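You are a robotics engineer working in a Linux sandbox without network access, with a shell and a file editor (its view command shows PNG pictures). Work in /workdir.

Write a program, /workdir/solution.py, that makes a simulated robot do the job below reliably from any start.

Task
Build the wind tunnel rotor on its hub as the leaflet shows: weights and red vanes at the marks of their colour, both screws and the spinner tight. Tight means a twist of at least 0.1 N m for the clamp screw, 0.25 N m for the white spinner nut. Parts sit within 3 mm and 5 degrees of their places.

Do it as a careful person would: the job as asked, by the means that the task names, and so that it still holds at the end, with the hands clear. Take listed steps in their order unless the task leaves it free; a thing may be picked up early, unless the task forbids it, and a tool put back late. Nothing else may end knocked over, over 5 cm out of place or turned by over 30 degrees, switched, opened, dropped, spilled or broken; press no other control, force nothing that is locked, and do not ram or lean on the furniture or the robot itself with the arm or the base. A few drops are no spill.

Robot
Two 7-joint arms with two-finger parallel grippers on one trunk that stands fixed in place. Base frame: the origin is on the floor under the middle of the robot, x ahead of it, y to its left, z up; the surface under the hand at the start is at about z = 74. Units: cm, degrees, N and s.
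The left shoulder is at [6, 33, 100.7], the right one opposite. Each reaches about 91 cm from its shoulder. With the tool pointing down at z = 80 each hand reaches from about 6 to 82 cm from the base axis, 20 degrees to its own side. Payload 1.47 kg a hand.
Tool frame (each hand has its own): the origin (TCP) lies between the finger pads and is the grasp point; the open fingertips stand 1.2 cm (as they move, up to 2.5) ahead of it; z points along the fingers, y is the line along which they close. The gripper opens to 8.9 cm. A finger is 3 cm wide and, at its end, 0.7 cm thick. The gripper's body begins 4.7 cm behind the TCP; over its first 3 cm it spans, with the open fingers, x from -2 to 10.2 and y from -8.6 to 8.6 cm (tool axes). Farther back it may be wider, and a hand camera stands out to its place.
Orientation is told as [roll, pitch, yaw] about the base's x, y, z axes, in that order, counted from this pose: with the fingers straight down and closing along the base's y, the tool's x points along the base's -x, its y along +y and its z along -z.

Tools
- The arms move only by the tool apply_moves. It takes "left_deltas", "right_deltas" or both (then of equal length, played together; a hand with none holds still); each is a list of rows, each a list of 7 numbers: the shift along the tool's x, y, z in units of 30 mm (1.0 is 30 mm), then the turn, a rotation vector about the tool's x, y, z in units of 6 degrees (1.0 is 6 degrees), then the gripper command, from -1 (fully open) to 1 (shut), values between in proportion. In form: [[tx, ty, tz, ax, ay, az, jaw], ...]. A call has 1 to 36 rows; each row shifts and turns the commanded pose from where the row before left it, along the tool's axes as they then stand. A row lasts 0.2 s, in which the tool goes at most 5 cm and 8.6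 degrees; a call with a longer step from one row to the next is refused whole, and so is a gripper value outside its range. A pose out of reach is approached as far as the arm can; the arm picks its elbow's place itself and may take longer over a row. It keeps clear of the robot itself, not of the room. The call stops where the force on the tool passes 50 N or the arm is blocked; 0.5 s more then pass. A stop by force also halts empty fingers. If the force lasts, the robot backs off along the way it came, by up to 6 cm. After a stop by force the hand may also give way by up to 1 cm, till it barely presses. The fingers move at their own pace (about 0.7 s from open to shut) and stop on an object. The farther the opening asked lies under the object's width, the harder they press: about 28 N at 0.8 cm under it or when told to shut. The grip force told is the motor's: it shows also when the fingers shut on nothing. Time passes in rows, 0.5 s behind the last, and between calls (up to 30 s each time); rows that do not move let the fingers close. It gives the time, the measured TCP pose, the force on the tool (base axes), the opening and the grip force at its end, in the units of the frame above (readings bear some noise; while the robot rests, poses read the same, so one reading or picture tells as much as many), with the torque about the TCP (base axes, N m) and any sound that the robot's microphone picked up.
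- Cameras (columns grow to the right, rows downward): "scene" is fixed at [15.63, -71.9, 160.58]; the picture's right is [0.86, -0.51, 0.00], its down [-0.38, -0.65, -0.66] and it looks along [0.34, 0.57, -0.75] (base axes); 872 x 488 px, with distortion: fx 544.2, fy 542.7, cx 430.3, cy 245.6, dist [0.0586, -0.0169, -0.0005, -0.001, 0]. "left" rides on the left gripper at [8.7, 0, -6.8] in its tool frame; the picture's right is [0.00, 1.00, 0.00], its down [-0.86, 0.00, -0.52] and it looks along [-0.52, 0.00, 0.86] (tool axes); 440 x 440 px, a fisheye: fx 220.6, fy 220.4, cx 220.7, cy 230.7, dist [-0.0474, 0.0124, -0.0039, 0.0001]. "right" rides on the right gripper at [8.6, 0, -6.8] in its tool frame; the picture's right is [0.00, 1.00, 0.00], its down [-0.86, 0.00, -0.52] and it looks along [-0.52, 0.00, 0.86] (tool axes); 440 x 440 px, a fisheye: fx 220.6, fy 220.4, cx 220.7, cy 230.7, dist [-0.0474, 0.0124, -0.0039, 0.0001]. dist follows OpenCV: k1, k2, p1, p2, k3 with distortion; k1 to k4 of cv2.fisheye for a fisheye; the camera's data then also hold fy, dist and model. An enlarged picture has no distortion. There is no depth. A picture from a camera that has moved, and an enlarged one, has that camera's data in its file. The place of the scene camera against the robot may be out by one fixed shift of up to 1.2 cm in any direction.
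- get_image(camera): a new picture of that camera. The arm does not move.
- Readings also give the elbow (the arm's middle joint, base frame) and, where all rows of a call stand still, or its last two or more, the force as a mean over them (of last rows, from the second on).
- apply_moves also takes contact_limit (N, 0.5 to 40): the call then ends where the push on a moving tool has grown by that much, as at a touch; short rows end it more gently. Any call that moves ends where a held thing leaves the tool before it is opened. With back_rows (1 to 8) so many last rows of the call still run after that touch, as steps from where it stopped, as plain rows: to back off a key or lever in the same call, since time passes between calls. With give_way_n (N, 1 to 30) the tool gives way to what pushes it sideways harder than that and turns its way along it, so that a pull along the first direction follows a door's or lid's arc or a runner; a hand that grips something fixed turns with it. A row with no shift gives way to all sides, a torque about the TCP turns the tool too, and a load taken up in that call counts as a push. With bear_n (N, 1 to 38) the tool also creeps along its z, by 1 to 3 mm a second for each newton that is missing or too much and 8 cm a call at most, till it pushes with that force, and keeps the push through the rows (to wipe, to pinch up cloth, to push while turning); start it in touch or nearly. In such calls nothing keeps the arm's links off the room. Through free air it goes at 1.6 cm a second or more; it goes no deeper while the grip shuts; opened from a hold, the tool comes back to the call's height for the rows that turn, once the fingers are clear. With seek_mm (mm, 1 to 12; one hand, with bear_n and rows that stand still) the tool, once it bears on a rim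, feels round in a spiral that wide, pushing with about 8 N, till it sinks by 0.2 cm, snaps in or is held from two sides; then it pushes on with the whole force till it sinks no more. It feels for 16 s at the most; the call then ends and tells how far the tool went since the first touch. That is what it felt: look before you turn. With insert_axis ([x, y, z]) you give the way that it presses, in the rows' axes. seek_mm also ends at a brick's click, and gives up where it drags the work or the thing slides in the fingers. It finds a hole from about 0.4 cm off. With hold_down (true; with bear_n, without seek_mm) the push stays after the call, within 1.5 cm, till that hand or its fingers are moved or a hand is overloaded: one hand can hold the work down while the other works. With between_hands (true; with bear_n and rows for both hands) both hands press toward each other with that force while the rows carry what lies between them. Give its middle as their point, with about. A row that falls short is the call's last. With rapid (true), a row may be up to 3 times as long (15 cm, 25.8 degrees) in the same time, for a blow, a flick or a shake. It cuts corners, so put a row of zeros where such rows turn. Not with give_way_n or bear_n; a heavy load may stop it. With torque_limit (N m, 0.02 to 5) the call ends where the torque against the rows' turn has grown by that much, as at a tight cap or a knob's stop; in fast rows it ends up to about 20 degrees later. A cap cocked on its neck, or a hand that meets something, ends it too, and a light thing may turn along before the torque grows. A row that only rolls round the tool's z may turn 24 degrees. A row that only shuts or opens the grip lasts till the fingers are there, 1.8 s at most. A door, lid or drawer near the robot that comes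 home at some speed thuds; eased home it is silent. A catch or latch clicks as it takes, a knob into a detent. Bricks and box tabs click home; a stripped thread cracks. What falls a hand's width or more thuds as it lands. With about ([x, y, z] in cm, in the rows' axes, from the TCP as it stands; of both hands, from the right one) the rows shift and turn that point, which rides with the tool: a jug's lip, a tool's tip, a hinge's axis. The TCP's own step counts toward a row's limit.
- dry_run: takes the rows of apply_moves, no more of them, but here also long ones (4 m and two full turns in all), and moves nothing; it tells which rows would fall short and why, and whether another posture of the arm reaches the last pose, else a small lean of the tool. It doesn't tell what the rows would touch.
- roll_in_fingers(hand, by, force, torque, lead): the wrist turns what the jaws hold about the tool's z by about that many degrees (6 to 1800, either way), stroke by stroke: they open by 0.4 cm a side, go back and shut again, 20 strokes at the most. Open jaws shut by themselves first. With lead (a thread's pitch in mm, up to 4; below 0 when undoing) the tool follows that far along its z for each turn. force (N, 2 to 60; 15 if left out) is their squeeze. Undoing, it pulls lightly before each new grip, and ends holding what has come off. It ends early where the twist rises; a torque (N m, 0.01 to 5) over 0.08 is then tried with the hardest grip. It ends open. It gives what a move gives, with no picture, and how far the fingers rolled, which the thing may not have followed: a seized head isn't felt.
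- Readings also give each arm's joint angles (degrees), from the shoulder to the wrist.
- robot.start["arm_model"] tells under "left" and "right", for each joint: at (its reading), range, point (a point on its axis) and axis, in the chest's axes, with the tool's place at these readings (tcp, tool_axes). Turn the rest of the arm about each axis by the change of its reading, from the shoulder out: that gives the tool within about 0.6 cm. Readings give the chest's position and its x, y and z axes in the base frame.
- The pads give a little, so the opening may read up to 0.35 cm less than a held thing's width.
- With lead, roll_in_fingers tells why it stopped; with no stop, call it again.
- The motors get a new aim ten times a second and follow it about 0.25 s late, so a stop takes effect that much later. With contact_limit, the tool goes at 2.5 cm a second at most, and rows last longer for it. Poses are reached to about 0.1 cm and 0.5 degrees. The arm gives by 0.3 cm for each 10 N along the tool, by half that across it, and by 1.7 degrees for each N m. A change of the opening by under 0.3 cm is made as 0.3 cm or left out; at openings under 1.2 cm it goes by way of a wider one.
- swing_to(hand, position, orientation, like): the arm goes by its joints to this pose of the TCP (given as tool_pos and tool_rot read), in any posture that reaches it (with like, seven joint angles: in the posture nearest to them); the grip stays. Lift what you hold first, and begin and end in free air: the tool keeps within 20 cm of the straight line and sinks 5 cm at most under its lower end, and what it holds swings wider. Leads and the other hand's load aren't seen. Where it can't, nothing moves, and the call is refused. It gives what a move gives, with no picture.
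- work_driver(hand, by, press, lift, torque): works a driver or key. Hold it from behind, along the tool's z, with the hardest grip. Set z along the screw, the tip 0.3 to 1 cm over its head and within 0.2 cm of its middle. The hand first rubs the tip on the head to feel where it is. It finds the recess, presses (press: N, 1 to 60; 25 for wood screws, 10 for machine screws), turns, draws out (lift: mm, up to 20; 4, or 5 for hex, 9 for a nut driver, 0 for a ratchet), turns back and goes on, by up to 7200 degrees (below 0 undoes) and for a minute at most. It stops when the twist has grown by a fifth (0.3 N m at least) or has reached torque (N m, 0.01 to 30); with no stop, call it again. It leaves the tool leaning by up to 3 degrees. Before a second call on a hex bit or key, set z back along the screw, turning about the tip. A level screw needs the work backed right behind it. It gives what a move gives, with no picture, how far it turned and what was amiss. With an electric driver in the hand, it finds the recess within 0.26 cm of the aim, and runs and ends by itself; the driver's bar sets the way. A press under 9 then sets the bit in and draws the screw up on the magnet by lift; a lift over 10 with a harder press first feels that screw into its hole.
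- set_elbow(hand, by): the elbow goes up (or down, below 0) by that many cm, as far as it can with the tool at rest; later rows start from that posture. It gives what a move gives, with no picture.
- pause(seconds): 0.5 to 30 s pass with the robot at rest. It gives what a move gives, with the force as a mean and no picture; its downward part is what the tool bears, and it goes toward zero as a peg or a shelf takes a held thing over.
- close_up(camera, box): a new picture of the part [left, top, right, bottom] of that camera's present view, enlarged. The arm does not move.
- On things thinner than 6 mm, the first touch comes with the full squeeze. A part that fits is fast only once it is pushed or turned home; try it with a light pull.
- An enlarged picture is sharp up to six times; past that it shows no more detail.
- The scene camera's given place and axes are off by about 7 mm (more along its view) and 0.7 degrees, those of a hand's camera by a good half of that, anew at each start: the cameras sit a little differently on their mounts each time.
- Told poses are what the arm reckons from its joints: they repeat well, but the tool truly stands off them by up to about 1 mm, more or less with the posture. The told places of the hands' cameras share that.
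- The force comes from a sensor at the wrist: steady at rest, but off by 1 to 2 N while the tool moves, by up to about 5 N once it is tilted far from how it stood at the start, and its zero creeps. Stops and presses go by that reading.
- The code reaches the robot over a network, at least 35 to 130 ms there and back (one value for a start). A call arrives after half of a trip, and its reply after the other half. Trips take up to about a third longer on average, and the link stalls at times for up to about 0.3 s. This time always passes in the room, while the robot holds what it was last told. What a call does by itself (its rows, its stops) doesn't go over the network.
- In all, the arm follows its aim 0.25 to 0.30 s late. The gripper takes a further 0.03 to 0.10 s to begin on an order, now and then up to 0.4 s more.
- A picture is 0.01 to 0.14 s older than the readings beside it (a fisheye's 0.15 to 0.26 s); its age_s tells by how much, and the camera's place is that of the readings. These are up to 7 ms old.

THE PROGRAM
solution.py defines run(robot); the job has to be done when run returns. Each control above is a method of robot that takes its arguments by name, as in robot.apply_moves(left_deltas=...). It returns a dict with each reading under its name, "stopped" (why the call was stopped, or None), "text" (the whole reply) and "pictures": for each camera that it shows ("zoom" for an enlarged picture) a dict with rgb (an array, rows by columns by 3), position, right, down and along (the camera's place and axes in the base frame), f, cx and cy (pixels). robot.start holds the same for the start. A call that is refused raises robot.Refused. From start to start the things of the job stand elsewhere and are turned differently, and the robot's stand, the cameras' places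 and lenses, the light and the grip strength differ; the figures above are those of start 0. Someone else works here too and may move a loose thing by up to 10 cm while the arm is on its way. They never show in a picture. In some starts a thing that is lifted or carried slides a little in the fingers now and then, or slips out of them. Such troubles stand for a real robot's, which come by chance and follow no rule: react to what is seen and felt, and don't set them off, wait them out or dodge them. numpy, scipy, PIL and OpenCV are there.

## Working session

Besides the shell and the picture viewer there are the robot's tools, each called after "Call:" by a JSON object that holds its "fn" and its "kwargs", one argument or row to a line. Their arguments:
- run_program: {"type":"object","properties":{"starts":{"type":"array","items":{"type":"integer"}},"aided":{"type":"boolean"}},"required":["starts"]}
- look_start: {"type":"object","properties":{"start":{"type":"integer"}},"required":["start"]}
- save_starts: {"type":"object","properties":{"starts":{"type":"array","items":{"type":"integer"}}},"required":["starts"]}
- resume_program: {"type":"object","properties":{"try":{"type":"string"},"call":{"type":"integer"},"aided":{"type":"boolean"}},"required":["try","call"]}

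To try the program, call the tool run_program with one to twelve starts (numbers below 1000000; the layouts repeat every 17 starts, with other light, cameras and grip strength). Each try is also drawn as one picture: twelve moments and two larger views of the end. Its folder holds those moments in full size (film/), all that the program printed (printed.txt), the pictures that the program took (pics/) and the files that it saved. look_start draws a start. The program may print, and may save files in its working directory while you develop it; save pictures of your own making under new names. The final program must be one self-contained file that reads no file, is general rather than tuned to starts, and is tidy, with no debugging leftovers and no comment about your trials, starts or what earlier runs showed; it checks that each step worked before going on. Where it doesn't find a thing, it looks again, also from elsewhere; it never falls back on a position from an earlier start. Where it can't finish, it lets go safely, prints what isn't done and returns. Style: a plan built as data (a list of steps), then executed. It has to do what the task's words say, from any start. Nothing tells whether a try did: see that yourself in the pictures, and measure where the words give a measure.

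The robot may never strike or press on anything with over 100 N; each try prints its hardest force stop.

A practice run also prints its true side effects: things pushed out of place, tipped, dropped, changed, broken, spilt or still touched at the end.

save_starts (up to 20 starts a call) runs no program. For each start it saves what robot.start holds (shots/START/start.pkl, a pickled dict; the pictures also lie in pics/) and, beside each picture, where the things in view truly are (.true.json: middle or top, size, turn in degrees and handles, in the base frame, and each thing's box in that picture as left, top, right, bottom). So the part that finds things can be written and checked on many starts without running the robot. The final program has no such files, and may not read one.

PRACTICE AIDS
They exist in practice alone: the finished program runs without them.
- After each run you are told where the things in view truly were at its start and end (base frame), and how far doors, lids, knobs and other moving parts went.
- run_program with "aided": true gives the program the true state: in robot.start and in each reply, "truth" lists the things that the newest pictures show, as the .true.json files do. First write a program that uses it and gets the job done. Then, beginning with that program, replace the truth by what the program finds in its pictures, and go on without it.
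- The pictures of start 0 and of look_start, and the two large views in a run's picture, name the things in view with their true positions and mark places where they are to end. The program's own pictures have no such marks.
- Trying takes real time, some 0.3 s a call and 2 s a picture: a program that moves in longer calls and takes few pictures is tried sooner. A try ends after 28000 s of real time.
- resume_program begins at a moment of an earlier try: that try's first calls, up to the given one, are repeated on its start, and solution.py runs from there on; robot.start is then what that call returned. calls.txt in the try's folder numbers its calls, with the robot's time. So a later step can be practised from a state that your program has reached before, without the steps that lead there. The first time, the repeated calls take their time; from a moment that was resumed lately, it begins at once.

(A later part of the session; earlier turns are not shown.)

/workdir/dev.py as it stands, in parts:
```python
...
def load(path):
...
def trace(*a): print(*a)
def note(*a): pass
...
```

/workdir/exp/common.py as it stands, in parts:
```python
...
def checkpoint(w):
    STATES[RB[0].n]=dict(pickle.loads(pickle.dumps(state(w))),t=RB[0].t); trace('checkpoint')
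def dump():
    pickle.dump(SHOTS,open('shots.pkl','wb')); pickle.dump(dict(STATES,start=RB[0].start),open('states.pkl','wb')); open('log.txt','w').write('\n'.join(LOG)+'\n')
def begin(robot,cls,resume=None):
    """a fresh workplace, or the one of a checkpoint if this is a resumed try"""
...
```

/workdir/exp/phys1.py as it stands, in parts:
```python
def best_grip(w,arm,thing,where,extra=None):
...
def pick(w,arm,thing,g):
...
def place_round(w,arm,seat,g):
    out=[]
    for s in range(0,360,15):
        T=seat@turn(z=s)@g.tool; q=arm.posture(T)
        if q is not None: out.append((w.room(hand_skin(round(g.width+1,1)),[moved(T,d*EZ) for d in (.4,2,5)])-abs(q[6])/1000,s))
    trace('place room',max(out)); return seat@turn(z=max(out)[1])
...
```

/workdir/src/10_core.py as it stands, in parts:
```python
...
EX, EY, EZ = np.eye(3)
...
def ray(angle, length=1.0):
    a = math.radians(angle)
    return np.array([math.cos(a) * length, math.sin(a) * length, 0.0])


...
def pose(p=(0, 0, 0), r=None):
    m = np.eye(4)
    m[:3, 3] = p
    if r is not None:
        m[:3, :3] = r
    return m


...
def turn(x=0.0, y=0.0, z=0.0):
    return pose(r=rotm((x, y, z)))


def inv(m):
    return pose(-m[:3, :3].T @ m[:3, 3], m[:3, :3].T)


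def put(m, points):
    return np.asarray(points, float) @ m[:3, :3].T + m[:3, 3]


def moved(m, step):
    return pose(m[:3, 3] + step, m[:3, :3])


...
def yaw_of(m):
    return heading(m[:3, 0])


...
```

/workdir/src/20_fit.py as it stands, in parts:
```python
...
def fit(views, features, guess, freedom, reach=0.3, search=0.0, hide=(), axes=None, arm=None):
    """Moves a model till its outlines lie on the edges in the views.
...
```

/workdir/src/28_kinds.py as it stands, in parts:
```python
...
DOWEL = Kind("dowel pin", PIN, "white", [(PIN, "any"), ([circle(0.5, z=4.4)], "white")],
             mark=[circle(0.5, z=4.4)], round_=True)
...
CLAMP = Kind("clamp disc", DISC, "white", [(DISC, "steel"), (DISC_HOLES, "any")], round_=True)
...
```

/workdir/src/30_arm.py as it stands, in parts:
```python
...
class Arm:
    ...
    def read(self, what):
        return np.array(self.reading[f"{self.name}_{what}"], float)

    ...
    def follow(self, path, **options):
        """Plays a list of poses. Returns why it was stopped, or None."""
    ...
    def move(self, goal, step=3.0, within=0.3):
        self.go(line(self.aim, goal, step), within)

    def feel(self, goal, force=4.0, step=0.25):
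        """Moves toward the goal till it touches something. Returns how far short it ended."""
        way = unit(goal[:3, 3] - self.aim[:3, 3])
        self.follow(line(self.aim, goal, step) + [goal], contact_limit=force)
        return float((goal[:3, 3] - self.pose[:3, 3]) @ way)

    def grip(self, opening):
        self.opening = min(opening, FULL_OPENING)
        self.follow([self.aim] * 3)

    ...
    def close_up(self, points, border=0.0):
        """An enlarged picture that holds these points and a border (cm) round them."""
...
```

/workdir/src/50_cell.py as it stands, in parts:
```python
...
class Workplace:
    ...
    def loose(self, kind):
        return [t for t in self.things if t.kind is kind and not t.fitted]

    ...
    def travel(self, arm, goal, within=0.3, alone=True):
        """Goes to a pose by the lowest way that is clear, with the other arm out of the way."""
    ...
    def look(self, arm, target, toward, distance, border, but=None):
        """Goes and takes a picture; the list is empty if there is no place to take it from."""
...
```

```bash
cd /workdir && cat src/40_find.py src/45_grips.py src/50_cell.py
```

```text
# ---------------------------------------------------------- finding things

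class Survey:
    """Views of one area, laid over each other as seen from above."""

    CELL = 0.25

    def __init__(self, views, low, high):
        self.views, self.low = views, np.array(low, float)
        self.size = tuple(int(n) for n in (np.array(high) - low) / self.CELL)
        self.weights = []
        for view in views:
            pixels = np.stack(np.meshgrid(*(np.arange(n) for n in view.size)), -1)
            steep = np.maximum(-view.rays(pixels)[..., 2], 0) ** 8
            self.weights.append(steep.astype(np.float32))
        self.cover([])
        other, seen = self.plan("not bench", BENCH)
        self.bare = cv2.morphologyEx(np.uint8((other < 0.3) * seen), cv2.MORPH_OPEN, np.ones((5, 5)))
        _, labels, stats, _ = cv2.connectedComponentsWithStats(self.bare)
        self.bare = np.uint8(labels == 1 + np.argmax(np.r_[stats[1:, cv2.CC_STAT_AREA], 0]))
        self.bench = np.zeros_like(self.bare)
        if self.bare.any():
            cv2.fillConvexPoly(self.bench, cv2.convexHull(cv2.findNonZero(self.bare)), 1)

    def cover(self, pieces):
        """Leaves out what these pieces and the fingers hide."""
        for view, weight in zip(self.views, self.weights):
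            weight[cv2.dilate(silhouette(view, pieces + view.fingers), np.ones((5, 5), np.uint8)) > 0] = 0

    def plan(self, colour, z):
        """How much each cell at this height has the colour, and whether it was seen."""
        total, weights = 0.0, 1e-9
        cells = np.array([[self.CELL, 0, self.low[0]], [0, self.CELL, self.low[1]], [0, 0, z], [0, 0, 1]])
        for view, weight in zip(self.views, self.weights):
            lens = np.array([[view.f[0], 0, view.centre[0]], [0, view.f[1], view.centre[1]], [0, 0, 1]])
            both = cv2.warpPerspective(cv2.merge([channel(view, colour) * weight, weight]),
                                       lens @ inv(view.pose)[:3] @ cells, self.size,
                                       flags=cv2.INTER_LINEAR | cv2.WARP_INVERSE_MAP)
            total, weights = total + both[..., 0], weights + both[..., 1]
        return total / weights, (weights > 1e-3).astype(np.float32)

    def point(self, column, row, z=BENCH):
        return np.array([*(self.low + self.CELL * np.array([column, row])), z])

    def peak(self, plan, z):
        """The highest value of a plan, and its place."""
        row, column = np.unravel_index(plan.argmax(), plan.shape)
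        return float(plan[row, column]), self.point(column, row, z)

    def stencil(self, pieces, radius):
        n = int(radius / self.CELL)
        mask = np.zeros((2 * n + 1, 2 * n + 1), np.uint8)
        for piece in pieces:
            corners = piece[:, :2] / self.CELL + n
            cv2.fillConvexPoly(mask, np.round(corners[hull_of(corners)] * 16).astype(np.int32), 1, shift=4)
        return mask

    def matches(self, kind, rest, most, least=0.2):
        """The places where a thing that lies this way may be: (score, pose), the best first."""
        mark = placed(rest, kind.mark)
        corners = np.vstack(mark)
        middle = (corners.min(0) + corners.max(0)) / 2
        reach = np.linalg.norm((corners - middle)[:, :2], axis=1).max()
        colour, seen = self.plan(kind.colour, middle[2])
        colour += 0.3 * (1 - seen)
        rim = cv2.getStructuringElement(cv2.MORPH_ELLIPSE, (2 * int(2.5 + reach / 4) + 1,) * 2)
        yaws = [0] if kind.round and tilt_of(rest) < 1 else np.arange(0, 360, min(30, round(45 / reach)))
        best, best_yaw = np.zeros_like(colour), np.zeros_like(colour)
        for yaw in yaws:
            inside = self.stencil(placed(turn(z=yaw) @ pose(-middle), mark), reach + 2.5)
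            band = cv2.dilate(inside, rim) - inside
            score = cv2.filter2D(colour, -1, np.float32(inside / inside.sum() - band / band.sum()))
            best_yaw[score > best] = yaw
            best = np.maximum(best, score)
        found, best = [], best * self.bench
        while len(found) < most and best.max() > least:
            row, column = np.unravel_index(best.argmax(), best.shape)
            at = pose(self.point(column, row, middle[2]))
            found.append((float(best[row, column]), at @ turn(z=best_yaw[row, column]) @ pose(-middle) @ rest))
            cv2.circle(best, (int(column), int(row)), int((1.2 + 0.3 * reach) / self.CELL), 0, -1)
        return found


def spot_hub(survey):
    """The best match for the hub's coloured marks: (score up to 1, pose)."""
    top = BENCH + HUB_HEIGHT
    red, vivid, white = (survey.plan(colour, top)[0] for colour in ("red", "vivid", "white"))
    face = survey.stencil([HUB_BODY], 9).astype(np.float32)
    best = (0.0, None)
    for yaw in range(-90, 90, 5):
        score = cv2.filter2D(white, -1, face / face.sum())
        for plan, (shape, _) in zip((vivid, red), HUB_MARKS):
            marks = survey.stencil(placed(turn(z=yaw), shape), 9)
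            score *= np.maximum(cv2.filter2D(plan, -1, (1.2 * marks - 0.2 * face) / marks.sum()), 0)
        score, place = survey.peak(score, top)
        if score > best[0]:
            best = (score, pose(place) @ turn(z=yaw))
    return best


def best_views(views, point, most=3):
    """The views that show this point best."""
    def merit(view):
        off = np.abs(view.project(point) / view.size - 0.5).max()
        return unit(view.eye - point)[2] - 2 * max(off - 0.3, 0)
    return sorted((v for v in views if v.shows(v.project(point), 5)), key=merit, reverse=True)[:most]


def in_front(things, kind, where):
    """The pieces of other things that reach above this one and so may hide it."""
    top = put(where, kind.corners)[:, 2].max()
    return [p for t in things for p in t.pieces if p[:, 2].max() > top + 0.3]


def presence(views, kind, where, mark=None):
    """How much of the thing's colour the views show where it would be."""
    shares = [cv2.mean(channel(view, kind.colour), silhouette(view, placed(where, mark or kind.mark)))[0]
              for view in best_views(views, put(where, kind.spot))]
    return float(np.mean(shares)) if shares else 0.0


def guesses_for(survey, kind, known):
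    """Where a thing of this kind may be: (merit, pose, freedom), the places in its holder first."""
    holder, slots = SLOTS.get(kind, (None, []))
    yield [(presence(survey.views, kind, thing.where @ slot), thing.where @ slot, (0.1, 0.1, 0, 0, 0, 0 if kind.round else 2))
           for thing in known if thing.kind is holder for slot in slots]
    while True:
        guesses = []
        for rest in kind.rests:
            for score, where in survey.matches(kind, rest, 3):
                centre = pose(put(where, kind.spot))
                for spin in (0, 180) if kind in LOOK_ALIKE_ENDS else (0,):
                    guesses.append((score, centre @ turn(z=spin) @ inv(centre) @ where, (1, 1, 0, 0, 0, 10)))
        yield guesses


def spot(survey, kind, count, known):
    """Up to count things of this kind that are not among the known ones."""
    found = []

    def is_new(thing):
        return all(norm(thing.middle - other.middle) > 0.5 + 0.5 * min(kind.radius, other.kind.radius)
                   for other in known + found if other.kind.radius < 2 * kind.radius)

    for turn_, guesses in enumerate(guesses_for(survey, kind, known)):
        tried, before = [], len(found)
        for merit, where, freedom in guesses:
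            if merit > 0.2 and is_new(Thing(kind, where)):
                views = best_views(survey.views, put(where, kind.spot))
                where, share = fit(views, kind.features, where, freedom, 0.35, 0.6 * (freedom[0] > 0.5),
                                   in_front(known + found, kind, where))
                tried.append(Thing(kind, where, merit * share))
                tried[-1].note = (merit, share)
        for thing in sorted(tried, key=lambda t: -t.quality):
            if len(found) < count and thing.quality > kind.doubt and is_new(thing):
                found.append(thing)
                if kind not in (TRAY_KIND, RACK_KIND):
                    survey.cover(thing.pieces)
        if len(found) == count or turn_ > 0 and len(found) == before:
            spot.rest = [t for t in sorted(tried, key=lambda t: -t.quality) if is_new(t)]
            return found


# ------------------------------------------------------------------- grips

# tool: the tool's pose in the part's frame. width: what the fingers close on. play: how much
# wider they come down. cost: how much less this grip is liked than the best.
Grip = namedtuple("Grip", "tool width play cost")
PAD = 1.55      # half a finger's width


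def pinch(tips, along, closing, width, play=1.0, cost=0.0, pitches=(0,)):
    """The grips, either way round, with the fingertips at this point.

    A pitched grip has the lower corner of each fingertip at the same depth.
    """
    grips = []
    for sense, pitch in itertools.product((1, -1), pitches):
        y, z = sense * unit(closing), unit(along)
        corner = PAD * np.sign(pitch)
        tool = (pose(tips, np.column_stack([np.cross(y, z), y, z])) @ shift(x=-corner * (1 - abs(pitch) / 45))
                @ turn(y=pitch) @ shift(corner, 0, -tip_of(width)))
        grips.append(Grip(tool, width, play, cost + abs(pitch) / 10))
    return grips


def from_above(height, width, play, step=15):
    return [grip for spin in range(0, 180, step)
            for grip in pinch(height * EZ, -EZ, ray(spin), width, play, pitches=(0, -20, 20, -40, 40))]


def from_the_side(edge, beyond, width, play):
    """Grips on a lying round part that leave it free above this edge."""
    return [grip for spin in range(0, 360, 15)
            for grip in pinch(ray(spin, beyond) + (edge - PAD) * EZ, ray(spin), ray(spin + 90), width, play)]


def blade_grips():
    grips = []
    for x, sense in itertools.product((5.5, 7.5), (1, -1)):
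        cut = shift(x, 0, 0.7) @ turn(x=blade_twist(x))
        grips += pinch(put(cut, (0, 0.3 * sense, 0)), sense * cut[:3, 1], cut[:3, 2], 0.5, 1.2, 1 + x / 10,
                       (0, -20, 20))
    return grips


def vane_side_grips():
    grips = blade_grips()
    for sense in (1, -1):
        for edge, roll in itertools.product((0.4, 0.7, 1.0), (-15, 0, 15, 30)):
            r = turn(x=sense * roll)
            tips = put(shift(0, 0.25 * sense, -edge) @ r, (0, 0, -PAD))
            grips += pinch(tips, sense * r[:3, 1], EX, 1.8, 1.0, edge)
        grips += pinch((-0.1, 0.3 * sense, -0.2), sense * EY, EZ, 3.2, 1.2, 0.5, (0, -20, 20, -40, 40))
    return grips


# The grips by which a part is fitted, and others by which it can be lifted or handed over.
WEIGHT_GRIPS = (from_above(1.8, 1.4, 1.2), from_the_side(1.3, 0.5, 1.4, 1.0))
VANE_GRIPS = (pinch(0.3 * EZ, -EZ, EY, 1.8, 0.9, pitches=(0, -20, 20)), vane_side_grips())
GRIPS = {
    BLUE_WEIGHT: WEIGHT_GRIPS,
    BRASS_WEIGHT: WEIGHT_GRIPS,
    DOWEL: (from_above(3.2, 1.2, 1.2), from_the_side(2.6, 0.42, 1.2, 1.0)),
    RED_VANE: VANE_GRIPS,
    BLACK_VANE: VANE_GRIPS,
    CLAMP: (from_above(0.65, 3.8, 1.2), []),
    CLAMP_SCREW: (from_above(SHANK, 1.08, 1.0), []),
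    YELLOW: (from_above(0.35, 5.4, 1.4), []),
    GREEN: (from_above(0.25, 5.4, 1.4), []),
    NUT: (from_above(0.3, 5.44, 1.4), []),
}


# ----------------------------------------------------------- the workplace

AREA = ((15, -105), (105, 85))      # the corners of all that the arms can see


def slant(azimuth, elevation):
    return ray(azimuth, math.cos(math.radians(elevation))) + math.sin(math.radians(elevation)) * EZ


class Workplace:
    """The two arms, what they know of the bench, and their ways across it."""

    def __init__(self, robot):
        self.arms = [Arm(robot, "left"), Arm(robot, "right")]
        self.things = []
        self.survey = None
        self.rounds = 0

    def other(self, arm):
        return self.arms[arm is self.arms[0]]

    def loose(self, kind):
        return [t for t in self.things if t.kind is kind and not t.fitted]

    def obstacles(self, *but):
        return [t for t in self.things if t not in but and all(t is not arm.load for arm in self.arms)]

    def room(self, points, poses, most=1.0, enough=-9.0, but=()):
        return clearance(self.obstacles(*but), points, poses, most, enough, BENCH)

    def reaches(self, arm, goal):
        """Whether the arm gets to this pose with its links clear."""
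        q = arm.posture(goal)
        return q is not None and self.room(arm.links(q), [np.eye(4)]) > 0.5

    # Travel.

    def travel(self, arm, goal, within=0.3, alone=True):
        """Goes to a pose by the lowest way that is clear, with the other arm out of the way."""
        if alone:
            self.park(self.other(arm))
        points = arm.skin
        need = 0.8 * self.room(points, [arm.aim, goal], 2.5)

        def raised(where, height):
            where = moved(where, max(height - where[2, 3], 0) * EZ)
            for _ in range(8 if where[2, 3] == height else 0):
                if norm(put(where, (0, 0, -25)) - arm.chain.shoulder) < 60 or arm.chain.solve(where) is not None:
                    break
                where = moved(where, ray(arm.bearing(where[:3, 3]), -2))
            return where
        for height in (0, 83, 86, 89, 92, 96, 100, 105, 110, 116, 122):
            up, over = raised(arm.aim, height), raised(goal, height)
            rise, sink = line(arm.aim, up), line(over, goal)
            path = rise + [up] + arm.glide(up, over) + [over] + sink
            if self.room(points, path, need + 0.01, need) >= need:
                break
        arm.go(path, within)

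    def park(self, arm):
        if gap(arm.aim, arm.home)[0] > 2:
            self.travel(arm, arm.home, 1.0, alone=False)
            if not arm.load:
                arm.swing(arm.home)

    def unfold(self):
        """Takes both arms up and apart."""
        for arm in self.arms:
            arm.follow(line(arm.aim, moved(arm.aim, max(arm.home[2, 3] - arm.aim[2, 3], 0) * EZ)))
            arm.follow(line(arm.aim, pose(arm.home[:3, 3], arm.aim[:3, :3])))
            arm.swing(arm.home)

    # Looking.

    def vantage(self, arm, target, toward, distance, but=()):
        """A clear pose from which the arm's camera sees the target, or None."""
        points = arm.skin
        for where in arm.viewpoints(target, toward, distance)[:900]:
            if arm.posture(where) is None:
                continue
            sight = np.c_[np.linspace(target, put(where, arm.camera[:3, 3]), 30)[3:], np.zeros(27)]
            if (but is None or self.room(sight, [np.eye(4)], but=but) > 0.3) \
                    and self.room(points, [where], 2.0) >= 2.0 and self.reaches(arm, where):
                return where
        return None

    def look(self, arm, target, toward, distance, border, but=None):
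        """Goes and takes a picture; the list is empty if there is no place to take it from."""
        where = self.vantage(arm, np.asarray(target, float), toward, distance, but)
        if where is None:
            return []
        self.travel(arm, where, 0.5)
        arm.follow([arm.aim])
        return [arm.close_up(target, border)]

    def scan(self, xs, ys, distance, border):
        """Pictures from above a grid of places, each taken by the arm on its side."""
        views = {arm: [] for arm in self.arms}
        for column, y in enumerate(ys):
            arm = self.arms[int(y < 0)]
            for x in xs[::1 if column % 2 else -1]:
                views[arm] += self.look(arm, (x, y, BENCH), EZ, distance, border)
        return views

    def calibrate(self, arm, guess):
        """Finds the hub's pose for this arm, and with it how the arm's camera sits."""
        centre, bearing = guess[:3, 3], arm.bearing(guess[:3, 3])
        views = []
        for azimuth, elevation in ((-110, 38), (-60, 68), (0, 45), (60, 68), (110, 38)):
            views += self.look(arm, centre, slant(bearing + azimuth, elevation), 26, 9.5)
        shaft = placed(guess, [lathe((1.3, 0), (1.3, SHAFT_TOP))])
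        where, _ = fit(views, HUB_MARKS, guess, (2, 2, 0.05, 0, 0, 5), 0.4, 2.0, shaft, arm=arm)
        where[2, 3] = guess[2, 3]
        where, share = fit(views, HUB_MARKS, where, (1, 1, 0.05, 0, 0, 2), 0.2, 0, placed(where, HUB.shape[3:]), arm=arm)
        trace("calibrated", arm.name, where[:3, 3], round(yaw_of(where), 1), round(share, 2), arm.fix[:3, 3], len(views))
        if share < 0.6:
            raise Trouble("the hub's marks are not clear")
        arm.hub = where
        return views

    def find_hub(self, overviews, others):
        score, guess = max((spot_hub(overview) for overview in overviews), key=lambda found: found[0])
        trace("hub", round(score, 2))
        if score < 0.003:
            raise Lost("the hub is not to be seen")
        self.things = [Thing(HUB, guess), *others]
        for arm in self.arms[::-1]:
            views = self.calibrate(arm, guess)
        blue = [presence(views, BLUE_WEIGHT, arm.hub, [circle(1.2) + p]) for p in HUB_RINGS]
        self.blue_holes = list(np.argsort(blue)[2:])
        self.things[0].where, self.things[0].fitted = arm.hub, True

    def find_driver(self, overview):
        """The driver's stand and the driver in it."""
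        height = BENCH + 16
        _, place = overview.peak(cv2.GaussianBlur(overview.plan("orange", height)[0], (0, 0), 8), height)
        arm = self.arms[int(place[1] < 0)]
        views = [view for side in (-90, 90)
                 for view in self.look(arm, place, slant(arm.bearing(place) + side, 75), 36, 13)]
        tried = []
        for _, top in Survey(views, place[:2] - 20, place[:2] + 20).matches(DRIVER, shift(z=BENCH) @ IN_STAND, 1):
            for spin in range(0, 180, 30):
                guess = top @ turn(z=spin) @ inv(IN_STAND)
                tried.append(Thing(STAND_KIND, *fit(views, STAND_KIND.features, guess, (1, 1, 0, 0, 0, 15), 0.8, 1.2)))
        stand = max(tried, key=lambda t: t.quality, default=None)
        note(views, STAND_KIND, stand.where) if stand else None
        return [stand, Thing(DRIVER, stand.where @ IN_STAND)] if stand else []

    def take_stock(self):
        """Looks over the whole bench, each time from other places, and finds all that is not fitted."""
        self.rounds += 1
        offset = 6.0 * (self.rounds % 3 - 1)
        wide = self.scan([56 + offset], np.arange(40, -66, -26.0), 56, 42)
        known = [t for t in self.things if t.fitted]
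        for arm in self.arms if not known else ():
            arm.balance[:] = white_balance(wide[arm])
        overview = Survey(sum(wide.values(), []), *AREA)
        tools = self.find_driver(overview)
        if not known:
            self.find_hub([Survey(views, *AREA) for views in wide.values()], tools + spot(overview, LEAFLET, 1, []))
        known = [t for t in self.things if t.fitted] + tools
        ys = known[0].middle[1] + offset + np.arange(57, -58, -19.0)
        views = sum(self.scan(np.array([38, 57, 76]) - offset / 2, ys, 42, 20).values(), [])
        self.survey = Survey(views, *AREA)
        self.survey.cover([piece for thing in known for piece in thing.pieces])
        for kind, count in STOCK:
            missing = count - sum(t.kind is kind for t in known)
            known += spot(self.survey, kind, missing, known) if missing else []
        self.things = known
        trace("stock", " ".join(f"{t.kind.name[:5]}:{t.quality:.2f}" for t in known if not t.fitted))
```

```bash
cd /workdir && cat exp/common.py exp/phys1.py exp/stock.py dev.py sh.py build.sh
```

```text
# ==== development harness ====
import pickle, time, copyreg, os, sys, traceback
np.set_printoptions(precision=2,suppress=True,linewidth=170)
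SHOTS=[]; LOG=[]; T0=time.time(); RB=[None]
KINDS={k.name:k for k in list(globals().values()) if isinstance(k,Kind)}
class Rec:
    def __init__(s,r): s.r=r; s.n=0; s.start=r.start; s.Refused=r.Refused; s.t=0; RB[0]=s; s.last=r.start
    def __getattr__(s,name):
        def f(**k):
            try: out=getattr(s.r,name)(**k)
            except s.Refused as e:
                LOG.append(f'   refused {name} {e}'); raise
            s.n+=1; s.t=out.get('time_s',s.t); s.last=out
            o={a:b for a,b in k.items() if 'deltas' not in a}
            if name!='close_up':
                h=k.get('hand') or ('left' if 'left_deltas' in k else 'right')
                LOG.append(f"   #{s.n} {name[:5]} {h[0]} {len(k.get(h+'_deltas',[]))} {o if name!='swing_to' else ''} p{out[h+'_tool_pos']} r{out[h+'_tool_rot']} F{out[h+'_force']} T{out[h+'_wrist_torque']} w{out[h+'_gripper_width']} g{out[h+'_gripper_force']} q{np.round(out[h+'_joint angles']).astype(int).tolist()} {out['stopped'] or ''} "+' | '.join(l for l in out['text'].split('\n') if not l.startswith(('left_','right_','time_s','chest'))))
            return out
        return f
def trace(*a):
    LOG.append(f'[{RB[0].n} {RB[0].t:.0f}s r{time.time()-T0:.0f} p{len(SHOTS)}] '+' '.join(('%.2f'%x if isinstance(x,float) else str(x)) for x in a))
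_close_up=Arm.close_up
def _cu(arm,points,border=0.0):
    v=_close_up(arm,points,border)
    tag='/'.join(f.name for f in traceback.extract_stack()[-4:-1])
    SHOTS.append(dict(tag=tag,png=cv2.imencode('.jpg',v.rgb,[cv2.IMWRITE_JPEG_QUALITY,97,cv2.IMWRITE_JPEG_SAMPLING_FACTOR,cv2.IMWRITE_JPEG_SAMPLING_FACTOR_444])[1],told=v.told,f=v.f,centre=v.centre,model=None,dist=None,tool=arm.pose,hand=arm.name,mount=arm.mount,width=arm.width,q=arm.read('joint angles'),fix=arm.fix,balance=arm.balance,call=RB[0].n,truth=RB[0].last.get('truth'),fits=[]))
    v.shot=SHOTS[-1]
    return v
Arm.close_up=_cu
def note(views,kind,where):
    for v in views: v.shot['fits'].append((kind.name,where))
def state(w):
    return dict(things=[(t.kind.name,t.where,t.fitted,t.quality) for t in w.things],arms=[dict(aim=a.aim,opening=a.opening,mount=a.mount,fix=a.fix,balance=a.balance,hub=a.hub,hold=a.hold,load=w.things.index(a.load) if a.load else None) for a in w.arms],
        rounds=w.rounds,blue=getattr(w,'blue_holes',None),survey=w.survey and (w.survey.low,cv2.imencode('.png',w.survey.bare)[1],cv2.imencode('.png',w.survey.bench)[1]))
def restore(w,s):
    w.things=[]
    for k,p,f,q in s['things']: w.things.append(Thing(KINDS[k],p,q)); w.things[-1].fitted=f
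    for a,d in zip(w.arms,s['arms']):
        a.__dict__.update(d); a.load=None if d['load'] is None else w.things[d['load']]
    w.rounds=s['rounds']; w.blue_holes=s['blue']
    if s['survey']:
        w.survey=Survey.__new__(Survey); w.survey.low=s['survey'][0]; w.survey.bare,w.survey.bench=(cv2.imdecode(x,0) for x in s['survey'][1:])
STATES={}
def checkpoint(w):
    STATES[RB[0].n]=dict(pickle.loads(pickle.dumps(state(w))),t=RB[0].t); trace('checkpoint')
def dump():
    pickle.dump(SHOTS,open('shots.pkl','wb')); pickle.dump(dict(STATES,start=RB[0].start),open('states.pkl','wb')); open('log.txt','w').write('\n'.join(LOG)+'\n')
def begin(robot,cls,resume=None):
    """a fresh workplace, or the one of a checkpoint if this is a resumed try"""
    r=Rec(robot)
    if robot.start.get('time_s',0)==0: return cls(r)
    S=pickle.load(open(f'/workdir/runs/{resume}/states.pkl','rb')); now=robot.start; r.start=S.pop('start')
    n=min(S,key=lambda k:abs(S[k]['t']-now['time_s'])); w=cls(r); restore(w,S[n]); r.n=n
    for a in w.arms: a.reading=now
    return w
def best_grip(w,arm,thing,where,extra=None):
    out=[]
    for g in GRIPS[thing.kind][0]:
        if g.cost>0: continue
        T=where@g.tool; q=arm.posture(T)
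        if q is None or (extra is not None and arm.posture(extra@g.tool) is None): continue
        r=w.room(hand_skin(round(g.width+g.play,1)),[T@shift(z=-d) for d in (0.4,2,5)]+([extra@g.tool@shift(z=-.4)] if extra is not None else []),but=[thing])
        out.append((r-abs(q[6])/1000,g))
    return max(out,key=lambda o:o[0])
def pick(w,arm,thing,g):
    k=thing.kind
    arm.opening=g.width+g.play
    w.travel(arm,thing.where@g.tool@shift(z=-8)); arm.follow([arm.aim])
    v=arm.close_up(put(thing.where,k.corners),1.5)
    p,q=fit([v],k.features,thing.where,(.5,.5,0,0,0,0 if k.round and k is not CLAMP else 3),.25,.5,in_front(w.obstacles(thing),k,thing.where))
    trace('hover',k.name,(p-thing.where)[:3,3],gap(p,thing.where)[1],q); thing.where=p; note([v],k,p)
    T=p@g.tool
    arm.move(T@shift(z=-2.2),within=.07)
    trace('short',arm.feel(T))
    hold=inv(arm.pose)@p
    arm.grip(0); trace('width',arm.width)
    arm.load,arm.hold=thing,inv(g.tool)
    arm.feel(moved(arm.aim,2.2*EZ),15); arm.move(moved(arm.aim,3*EZ))
    v=arm.close_up(put(arm.pose@arm.hold,k.corners),1.0)
    p,q=fit([v],k.features,arm.pose@arm.hold,(.2,.1,0,0,0,0),.2,0,axes=arm.pose[:3,:3]); note([v],k,p)
    trace('inhand',(inv(arm.pose)@p-arm.hold)[:3,3],(hold-arm.hold)[:3,3],q)
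def insert(w,arm,seat,depth,over=0.6,off=(0,0,0),release=True):
    T=moved(seat@inv(arm.hold),np.array(off)); k=arm.load.kind
    w.travel(arm,moved(T,(depth+2)*EZ)); arm.move(moved(T,(depth+.4)*EZ),within=.06)
    v=arm.close_up(put(arm.pose@arm.hold,k.corners),2.0); note([v],k,arm.pose@arm.hold); note([v],HUB,arm.hub)
    for i in range(3):
        s=arm.feel(moved(T,-over*EZ),4); trace('insert',k.name,s-over,arm.read('force'),(arm.pose-T)[:2,3])
        if s-over<.5: break
    else:
        arm.follow([arm.aim]*3,bear_n=8,seek_mm=4); arm.aim=arm.pose; trace('seek',(arm.pose-T)[:3,3],arm.read('force'))
    if not release: return
    t=arm.load; t.where=arm.pose@arm.hold; arm.grip(arm.width+1.0); arm.load=None; t.fitted=True
    arm.move(moved(arm.aim,7*EZ),1.5); v=arm.close_up(put(t.where,k.corners),2.0); note([v],k,t.where)
def place_round(w,arm,seat,g):
    out=[]
    for s in range(0,360,15):
        T=seat@turn(z=s)@g.tool; q=arm.posture(T)
        if q is not None: out.append((w.room(hand_skin(round(g.width+1,1)),[moved(T,d*EZ) for d in (.4,2,5)])-abs(q[6])/1000,s))
    trace('place room',max(out)); return seat@turn(z=max(out)[1])
def run(robot):
    w=begin(robot,Workplace,'008_start0'); L,R=w.arms
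    try:
        w.things=[t for t in w.things if t.kind not in(STAND_KIND,DRIVER)]+[Thing(STAND_KIND,pose((69.4,-47.1,74))),Thing(DRIVER,pose((69.4,-47.1,81)))]
        blue=[HUB_RINGS[i] for i in w.blue_holes]; brass=[HUB_RINGS[i] for i in range(4) if i not in w.blue_holes]
        offs=iter([(0,0,0),(.15,0,0),(.3,0,0),(0,.45,0),(0,0,0),(0,.25,0)])
        for k,holes,d in ((BLUE_WEIGHT,blue,1.6),(BRASS_WEIGHT,brass,1.6),(DOWEL,[ray(-22.5,3.6),ray(157.5,3.6)],2.0)):
            for h in holes:
                t=w.loose(k)[0]; r,g=best_grip(w,L,t,t.where); trace('room',r); pick(w,L,t,g)
                insert(w,L,place_round(w,L,L.hub@pose(h-d*EZ),g),d,off=next(offs)); checkpoint(w)
        for a,off in ((45,(0,0,0)),(90,(.2,0,0))):
            t=[t for t in w.loose(BLACK_VANE) if tilt_of(t.where)<2][0]; seat=R.hub@turn(z=a)@shift(x=6.8)
            r,g=best_grip(w,R,t,t.where,seat); trace('room',r); pick(w,R,t,g); insert(w,R,seat,1.8,off=off); checkpoint(w)
    finally:
        dump(); print('\n'.join(l for l in LOG if l[0]=='['))
def run(robot):
    w=begin(robot,Workplace)
    try:
        w.unfold(); w.take_stock(); w.park(w.arms[1]); checkpoint(w)
    finally:
        dump(); print('\n'.join(l for l in LOG if l[0]=='['))
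import glob,pickle,sys
for _f in sorted(glob.glob('/workdir/src/*.py')): exec(compile(open(_f).read(),_f,'exec'))
np.set_printoptions(precision=3,suppress=True,linewidth=150)
def load(path):
    out=[]
    for s in pickle.load(open(path,'rb')):
        t=s['told']
        v=View(dict(rgb=cv2.imdecode(s['png'],1),right=t[:3,0],down=t[:3,1],along=t[:3,2],position=t[:3,3],f=s['f'][0],fy=s['f'][1],cx=s['centre'][0],cy=s['centre'][1],model=s['model'],dist=s['dist']))
        v.tag=s['tag']; v.tool=s['tool']; v.hand=s['hand']; v.mount=s['mount']; v.width=s['width']; v.q=s['q']; v.extra=s
        if s.get('fix') is not None: v.correct(s['fix'])
        if 'balance' in s: v.balance=s['balance']; v.fingers=placed(v.tool,finger_pieces(v.width)+[PALM])
        out.append(v)
    return out
def sheet(ims,nc,out,sc=1,labels=None):
    ims=[cv2.resize(np.ascontiguousarray(i),None,fx=sc,fy=sc,interpolation=cv2.INTER_AREA if sc<1 else cv2.INTER_CUBIC) for i in ims]
    ims=[cv2.cvtColor(i,cv2.COLOR_GRAY2RGB) if i.ndim==2 else i for i in ims]
    for k,i in enumerate(ims): cv2.putText(i,str(k if labels is None else labels[k]),(3,13),0,0.45,(255,0,255),1)
    H=max(i.shape[0] for i in ims); W=max(i.shape[1] for i in ims)
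    ims=[cv2.copyMakeBorder(i,0,H-i.shape[0],0,W-i.shape[1],0) for i in ims]
    while len(ims)%nc: ims.append(np.zeros_like(ims[0]))
    cv2.imwrite(out,np.vstack([np.hstack(ims[i:i+nc]) for i in range(0,len(ims),nc)])[:,:,::-1])
class Fake:
    def __init__(s,n): s.start=pickle.load(open(f'/workdir/shots/{n}/start.pkl','rb'))
def survey_of(n,tag='survey'):
    al=load(f'/workdir/data/s{n}.pkl')
    for h in ('left','right'):
        b=white_balance([v for v in al if v.hand==h and v.tag.startswith('survey')])
        for v in al:
            if v.hand==h: v.balance=b; v.fingers=placed(v.tool,finger_pieces(v.width)+[PALM])
    return [v for v in al if v.tag.startswith(tag)]
import json,time
def truth_of(n):
    T={}
    for f in glob.glob(f'/workdir/shots/{n%17}/pics/*.true.json'):
        for t in json.load(open(f))['things']: T[tuple(t['centre'])]=t
    return list(T.values())
KINDS={k.name:k for k in globals().values() if isinstance(k,Kind)}
def draw(v,things,sc=2,col=(0,255,0),feat=True):
    im=cv2.resize(v.rgb,None,fx=sc,fy=sc,interpolation=cv2.INTER_CUBIC)
    for k,w in things:
        for shape,_ in (k.features if feat else [(k.shape,0)]):
            p,_=outline(v,shape,w,3.0)
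            for q in v.project(put(w,p)):
                if v.shows(q): cv2.circle(im,tuple(np.int32(((q+.5)*sc-.5)*4)),2,col,-1,cv2.LINE_AA,2)
    return im
def world_of(n): return [Thing(KINDS[a],b) for a,b in pickle.load(open(f'/workdir/data/w{n}.pkl','rb'))]

def trace(*a): print(*a)
def note(*a): pass
def states(run): return pickle.load(open(f'/workdir/runs/{run}/states.pkl','rb'))
def workplace(run,n=None,cls=None):
    S=states(run); r=Fake(0); r.start=S.pop('start'); s=S[n or max(S)]; w=(cls or globals().get('Job',Workplace))(r)
    src=open('/workdir/exp/common.py').read(); exec(src[src.index('def restore'):src.index('STATES={}')],globals()); restore(w,s); return w
def show(run,idx,nc=4,out='v/a.png',sc=1):
    vs=load(f'/workdir/runs/{run}/shots.pkl'); idx=[i for i in idx if i<len(vs)]
    sheet([draw(vs[i],[(KINDS[k],p) for k,p in vs[i].extra['fits']],1) for i in idx],nc,out,sc,['%d %s'%(i,vs[i].tag[-30:]) for i in idx])
exec(open('/workdir/dev.py').read())
idx=[]
for a in sys.argv[2].split(','): idx+=list(range(int(a.split('-')[0]),int(a.split('-')[-1])+1))
show(sys.argv[1],idx,int(sys.argv[3]) if len(sys.argv)>3 else 4,sc=float(sys.argv[4]) if len(sys.argv)>4 else 1)
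#!/bin/bash
# build.sh [experiment]  -> solution.py
cd /workdir
if [ -n "$1" ]; then cat src/*.py exp/common.py exp/$1.py > solution.py; else cat src/*.py > solution.py; fi
python3 -m py_compile solution.py && echo built $(wc -l < solution.py)
```

```bash
cd /workdir && ls runs/010_start0 runs/010_start0/film | head -40; grep -n "seek\|insert\|checkpoint" runs/010_start0/log.txt | cut -c1-420 | head -60
```

```text
runs/010_start0:
calls.txt
film
film.png
log.txt
pics
printed.txt
shots.pkl
solution.py
states.pkl

runs/010_start0/film:
00_204s.png
01_232s.png
02_246s.png
03_273s.png
04_304s.png
05_321s.png
06_357s.png
07_376s.png
08_418s.png
09_466s.png
10_492s.png
11_525s.png
21:[140 246s r30 p3] insert blue weight 0.03 [ 0.7 -0.3  0.5] [-0.01 -0.04]
24:[143 250s r34 p4] checkpoint
42:[157 273s r55 p7] insert blue weight 1.55 [ 0.2 -0.3  0.1] [-0.03 -0.05]
44:[158 274s r56 p7] insert blue weight 1.56 [ 0.3 -0.4  0.1] [-0.02 -0.06]
46:[159 275s r57 p7] insert blue weight 1.54 [ 0.5 -0.3 -0.1] [-0.05 -0.06]
47:   #160 apply l 3 {'bear_n': 8, 'seek_mm': 4} p[56.28, -3.28, 83.37] r[0.0, 0.0, 81.5] F[0.1, -0.1, 1.1] T[0.03, 0.08, -0.01] w1.39 g28.2 q[17, 39, 24, 87, -18, 57, -52] stopped in row 3 (left hand): it sank and bears again, or is held from two sides; the commanded pose is now the measured one left joints allow a turn about the tool's z of: [140.0, -260.0] | the left tool went since the first touch: [-0.09, 0.06, 
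48:[160 279s r60 p7] seek [-0.13  0.    0.1 ] [ 0.1 -0.1  1.1]
51:[163 282s r62 p8] checkpoint
69:[177 304s r82 p11] insert brass weight 1.67 [ 0.4 -0.3 -0.2] [-0.02 -0.04]
71:[178 306s r83 p11] insert brass weight 1.66 [ 0.3 -0.4 -0.2] [-0.03 -0.04]
73:[179 307s r84 p11] insert brass weight 1.64 [ 0.4 -0.4 -0.2] [-0.05 -0.04]
74:   #180 apply l 3 {'bear_n': 8, 'seek_mm': 4} p[52.59, -9.41, 83.4] r[-0.1, 0.7, 81.2] F[0.2, -0.4, 0.8] T[0.07, 0.08, 0.0] w1.39 g27.6 q[26, 40, 22, 85, -16, 57, -48] stopped in row 3 (left hand): it sank and bears again, or is held from two sides; the commanded pose is now the measured one left joints allow a turn about the tool's z of: [140.0, -250.0] | the left tool went since the first touch: [-0.19, 0.1, -1.
75:[180 310s r88 p11] seek [-0.23  0.03  0.13] [ 0.2 -0.4  0.8]
78:[183 314s r91 p12] checkpoint
96:[197 341s r114 p15] insert brass weight 1.66 [ 0.5 -0.4  0. ] [ 0.03 -0.12]
98:[198 342s r117 p15] insert brass weight 1.66 [ 0.5 -0.2  0.2] [ 0.06 -0.08]
100:[199 344s r118 p15] insert brass weight 1.66 [ 0.5 -0.2  0.4] [ 0.06 -0.08]
101:   #200 apply l 3 {'bear_n': 8, 'seek_mm': 4} p[57.5, -8.14, 83.34] r[0.3, 0.8, 141.3] F[0.4, -0.5, 0.4] T[0.05, 0.07, -0.01] w1.36 g27.9 q[25, 46, 20, 74, -16, 61, 8] stopped in row 3 (left hand): it sank and bears again, or is held from two sides; the commanded pose is now the measured one left joints allow a turn about the tool's z of: [200.0, -190.0] | the left tool went since the first touch: [-0.07, -0.29, 
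102:[200 349s r123 p15] seek [ 0.03 -0.36  0.07] [ 0.4 -0.5  0.4]
105:[203 352s r126 p16] checkpoint
122:[216 374s r146 p19] insert dowel pin 1.64 [ 1.  -0.8  0.2] [ 0.06 -0.04]
124:[217 376s r148 p19] insert dowel pin 1.58 [ 1.5 -1.  -0.7] [ 0.07 -0.01]
126:[218 377s r149 p19] insert dowel pin 1.57 [ 1.  -0.7  0.1] [ 0.07 -0.01]
127:   #219 apply l 3 {'bear_n': 8, 'seek_mm': 4} p[57.85, -5.56, 85.05] r[-0.6, 0.5, 156.5] F[6.6, 2.7, 7.2] T[0.19, -0.13, -0.03] w1.19 g28.4 q[28, 42, 13, 78, -11, 61, 19]  left joints allow a turn about the tool's z of: [210.0, -170.0] | the left tool went since the first touch: [-0.1, -0.05, -0.78]
128:[219 394s r168 p19] seek [-0.04 -0.05  0.78] [6.6 2.7 7.2]
132:[223 399s r172 p20] checkpoint
151:[238 423s r192 p23] insert dowel pin 2.03 [ 0.9 -0.6  0.2] [-0.01  0.  ]
153:[239 424s r193 p23] insert dowel pin 2.03 [ 1.1 -0.7  0.1] [-0.01 -0.02]
155:[240 425s r194 p23] insert dowel pin 2.03 [ 1.1 -0.8 -0.2] [ 0.01 -0.03]
156:   #241 apply l 3 {'bear_n': 8, 'seek_mm': 4} p[50.96, -7.36, 85.46] r[-0.3, 0.8, 156.5] F[6.1, 0.7, 6.7] T[0.18, -0.09, -0.03] w1.19 g27.8 q[30, 33, 15, 92, -11, 56, 25]  left joints allow a turn about the tool's z of: [220.0, -180.0] | the left tool went since the first touch: [-0.03, -0.3, -0.83]
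157:[241 442s r213 p23] seek [ 0.07 -0.4   1.19] [6.1 0.7 6.7]
161:[245 447s r218 p24] checkpoint
179:[260 482s r245 p27] insert black vane 0.03 [ 0.2 -0.3  0. ] [0. 0.]
182:[263 485s r248 p28] checkpoint
200:[278 516s r271 p31] insert black vane 1.63 [ 0.1 -0.2  0.1] [-0.03 -0.02]
202:[279 517s r272 p31] insert black vane 1.63 [ 0.1 -0.4 -0.4] [-0.03 -0.02]
204:[280 518s r273 p31] insert black vane 1.62 [ 0.1 -0.2 -0.3] [-0.04 -0.02]
205:   #281 apply r 3 {'bear_n': 8, 'seek_mm': 4} p[50.43, -0.77, 83.48] r[0.0, 0.0, -53.7] F[-0.5, 0.5, 0.4] T[0.02, 0.05, 0.01] w1.8 g27.9 q[-4, 33, 46, 107, -29, 53, -71] stopped in row 3 (right hand): it sank and bears again, or is held from two sides; the commanded pose is now the measured one right joints allow a turn about the tool's z of: [270.0, -120.0] | the right tool went since the first touch: [-0.12, 0.
206:[281 522s r277 p31] seek [-0.15 -0.01  0.01] [-0.5  0.5  0.4]
209:[284 525s r279 p32] checkpoint
```

```bash
cd /workdir && python3 -c "
import json,glob
for f in glob.glob('shots/0/pics/*.true.json')[:1]:
    d=json.load(open(f)); print(d.keys())
    for t in d['things']: print(t)
    for k in d:
        if k!='things': print(k,d[k])
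" | cut -c1-300
```

```text
dict_keys(['time_s', 'things'])
{'name': 'brass balance weight', 'centre': [32.3, 41.5, 75.4], 'size': [1.4, 1.4, 2.8], 'yaw': -33.0, 'tilt': 0, 'foot_top_z': [74.0, 76.8], 'box': [255, 150, 264, 163]}
{'name': 'brass balance weight', 'centre': [36.3, 12.9, 76.0], 'size': [1.4, 1.4, 2.8], 'yaw': -51.0, 'tilt': 0, 'foot_top_z': [74.6, 77.4], 'box': [316, 213, 324, 224]}
{'name': 'blue balance weight', 'centre': [37.5, 31.7, 75.4], 'size': [1.4, 1.4, 2.8], 'yaw': 97.0, 'tilt': 0, 'foot_top_z': [74.0, 76.8], 'box': [290, 166, 298, 178]}
{'name': 'blue balance weight', 'centre': [38.9, 9.6, 76.0], 'size': [1.4, 1.4, 2.8], 'yaw': -51.0, 'tilt': 0, 'foot_top_z': [74.6, 77.4], 'box': [333, 218, 341, 229]}
{'name': 'steel dowel pin', 'centre': [49.7, 24.7, 76.2], 'size': [1.2, 1.2, 4.4], 'yaw': -67.0, 'tilt': 0, 'foot_top_z': [74.0, 78.4], 'box': [349, 162, 356, 177]}
{'name': 'steel dowel pin', 'centre': [36.9, 18.8, 76.8], 'size': [1.2, 1.2, 4.4], 'yaw': -51.0, 'tilt': 0, 'foot_top_z': [74.6, 79.0], 'box': [307, 192, 315, 207]}
{'name': 'black rotor vane', 'centre': [58.2, -33.3, 76.6], 'size': [11.0, 3.3, 3.5], 'yaw': -76.0, 'tilt': 0, 'foot_top_z': [74.8, 78.3], 'box': [504, 304, 558, 349]}
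{'name': 'black rotor vane', 'centre': [70.4, -30.3, 76.6], 'size': [11.0, 3.3, 3.5], 'yaw': -76.0, 'tilt': 0, 'foot_top_z': [74.8, 78.3], 'box': [546, 267, 600, 308]}
{'name': 'red gauge vane', 'centre': [43.5, -16.6, 75.1], 'size': [11.0, 3.3, 3.5], 'yaw': 77.0, 'tilt': 76, 'foot_top_z': [72.8, 77.5], 'box': [401, 278, 432, 330]}
{'name': 'black rotor vane', 'centre': [62.2, -32.3, 76.6], 'size': [11.0, 3.3, 3.5], 'yaw': -76.0, 'tilt': 0, 'foot_top_z': [74.8, 78.3], 'box': [519, 291, 573, 335]}
{'name': 'black rotor vane', 'centre': [74.5, -29.3, 76.6], 'size': [11.0, 3.3, 3.5], 'yaw': -76.0, 'tilt': 0, 'foot_top_z': [74.8, 78.3], 'box': [559, 256, 613, 296]}
{'name': 'black rotor vane', 'centre': [54.1, -34.3, 76.6], 'size': [11.0, 3.3, 3.5], 'yaw': -76.0, 'tilt': 0, 'foot_top_z': [74.8, 78.3], 'box': [489, 317, 544, 364]}
{'name': 'red gauge vane', 'centre': [67.1, -3.5, 75.1], 'size': [11.0, 3.3, 3.5], 'yaw': 136.0, 'tilt': 76, 'foot_top_z': [72.8, 77.5], 'box': [465, 208, 504, 228]}
{'name': 'black rotor vane', 'centre': [45.5, -27.4, 75.1], 'size': [11.0, 3.3, 3.5], 'yaw': 14.0, 'tilt': 76, 'foot_top_z': [72.8, 77.5], 'box': [426, 318, 473, 365]}
{'name': 'rotor clamp disc', 'centre': [61.4, 15.4, 75.0], 'size': [15.6, 15.6, 2.1], 'yaw': 8.0, 'tilt': 0, 'foot_top_z': [74.0, 76.1], 'box': [382, 159, 447, 203]}
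{'name': 'yellow power ring', 'centre': [47.4, 31.1, 74.9], 'size': [5.4, 5.4, 1.8], 'yaw': 30.0, 'tilt': 0, 'foot_top_z': [74.0, 75.8], 'box': [322, 151, 345, 171]}
time_s 0.0
```

```bash
cd /workdir && python3 - <<'E'
s=open('exp/phys1.py').read()
proto=s[:s.index('def run(')]
open('exp/proto.txt','w').write(proto)
open('exp/phys2.py','w').write(proto+'''
def run(robot):
    w=begin(robot,Workplace,'010_start0'); L,R=w.arms
    try:
        for i,h in enumerate([ray(-22.5,3.6),ray(157.5,3.6)]):
            t=w.loose(DOWEL)[0]; r,g=best_grip(w,L,t,t.where); pick(w,L,t,g)
            seat=place_round(w,L,L.hub@pose(h-2*EZ),g); T=seat@inv(L.hold)
            w.travel(L,moved(T,4*EZ)); L.move(moved(T,2.4*EZ),within=.06)
            trace('short',L.feel(T,4))
            for n in ((6,10,15,20,25,30,36) if i==0 else (30,30)):
                L.follow([L.aim]*8,bear_n=n); L.aim=L.pose; trace('bear',n,2-(L.pose-T)[2,3],L.read('force'))
            v=L.close_up(put(L.pose@L.hold,DOWEL.corners),2.0); note([v],DOWEL,L.pose@L.hold)
            L.feel(moved(L.aim,-.3*EZ),1)
            t.where=L.pose@L.hold; L.grip(L.width+.6); L.load=None; t.fitted=True
            L.move(moved(L.aim,7*EZ),1.5); v=L.close_up(put(t.where,DOWEL.corners),2.0); note([v],DOWEL,t.where); checkpoint(w)
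        t=w.loose(CLAMP)[0]
        vs=w.look(L,t.middle,EZ,22,9,[t])
        tried=[fit(vs,CLAMP.features,t.where@turn(z=a),(.5,.5,0,0,0,6),.3) for a in range(0,180,10)]
        trace('disc',np.array([q for _,q in tried])); t.where=max(tried,key=lambda x:x[1])[0]; note(vs,CLAMP,t.where); trace(t.where[:3,3],yaw_of(t.where))
        checkpoint(w)
    finally:
        dump(); print('\\n'.join(l for l in LOG if l[0]=='['))
''')
E
./build.sh phys2
```

```text
built 1395
```

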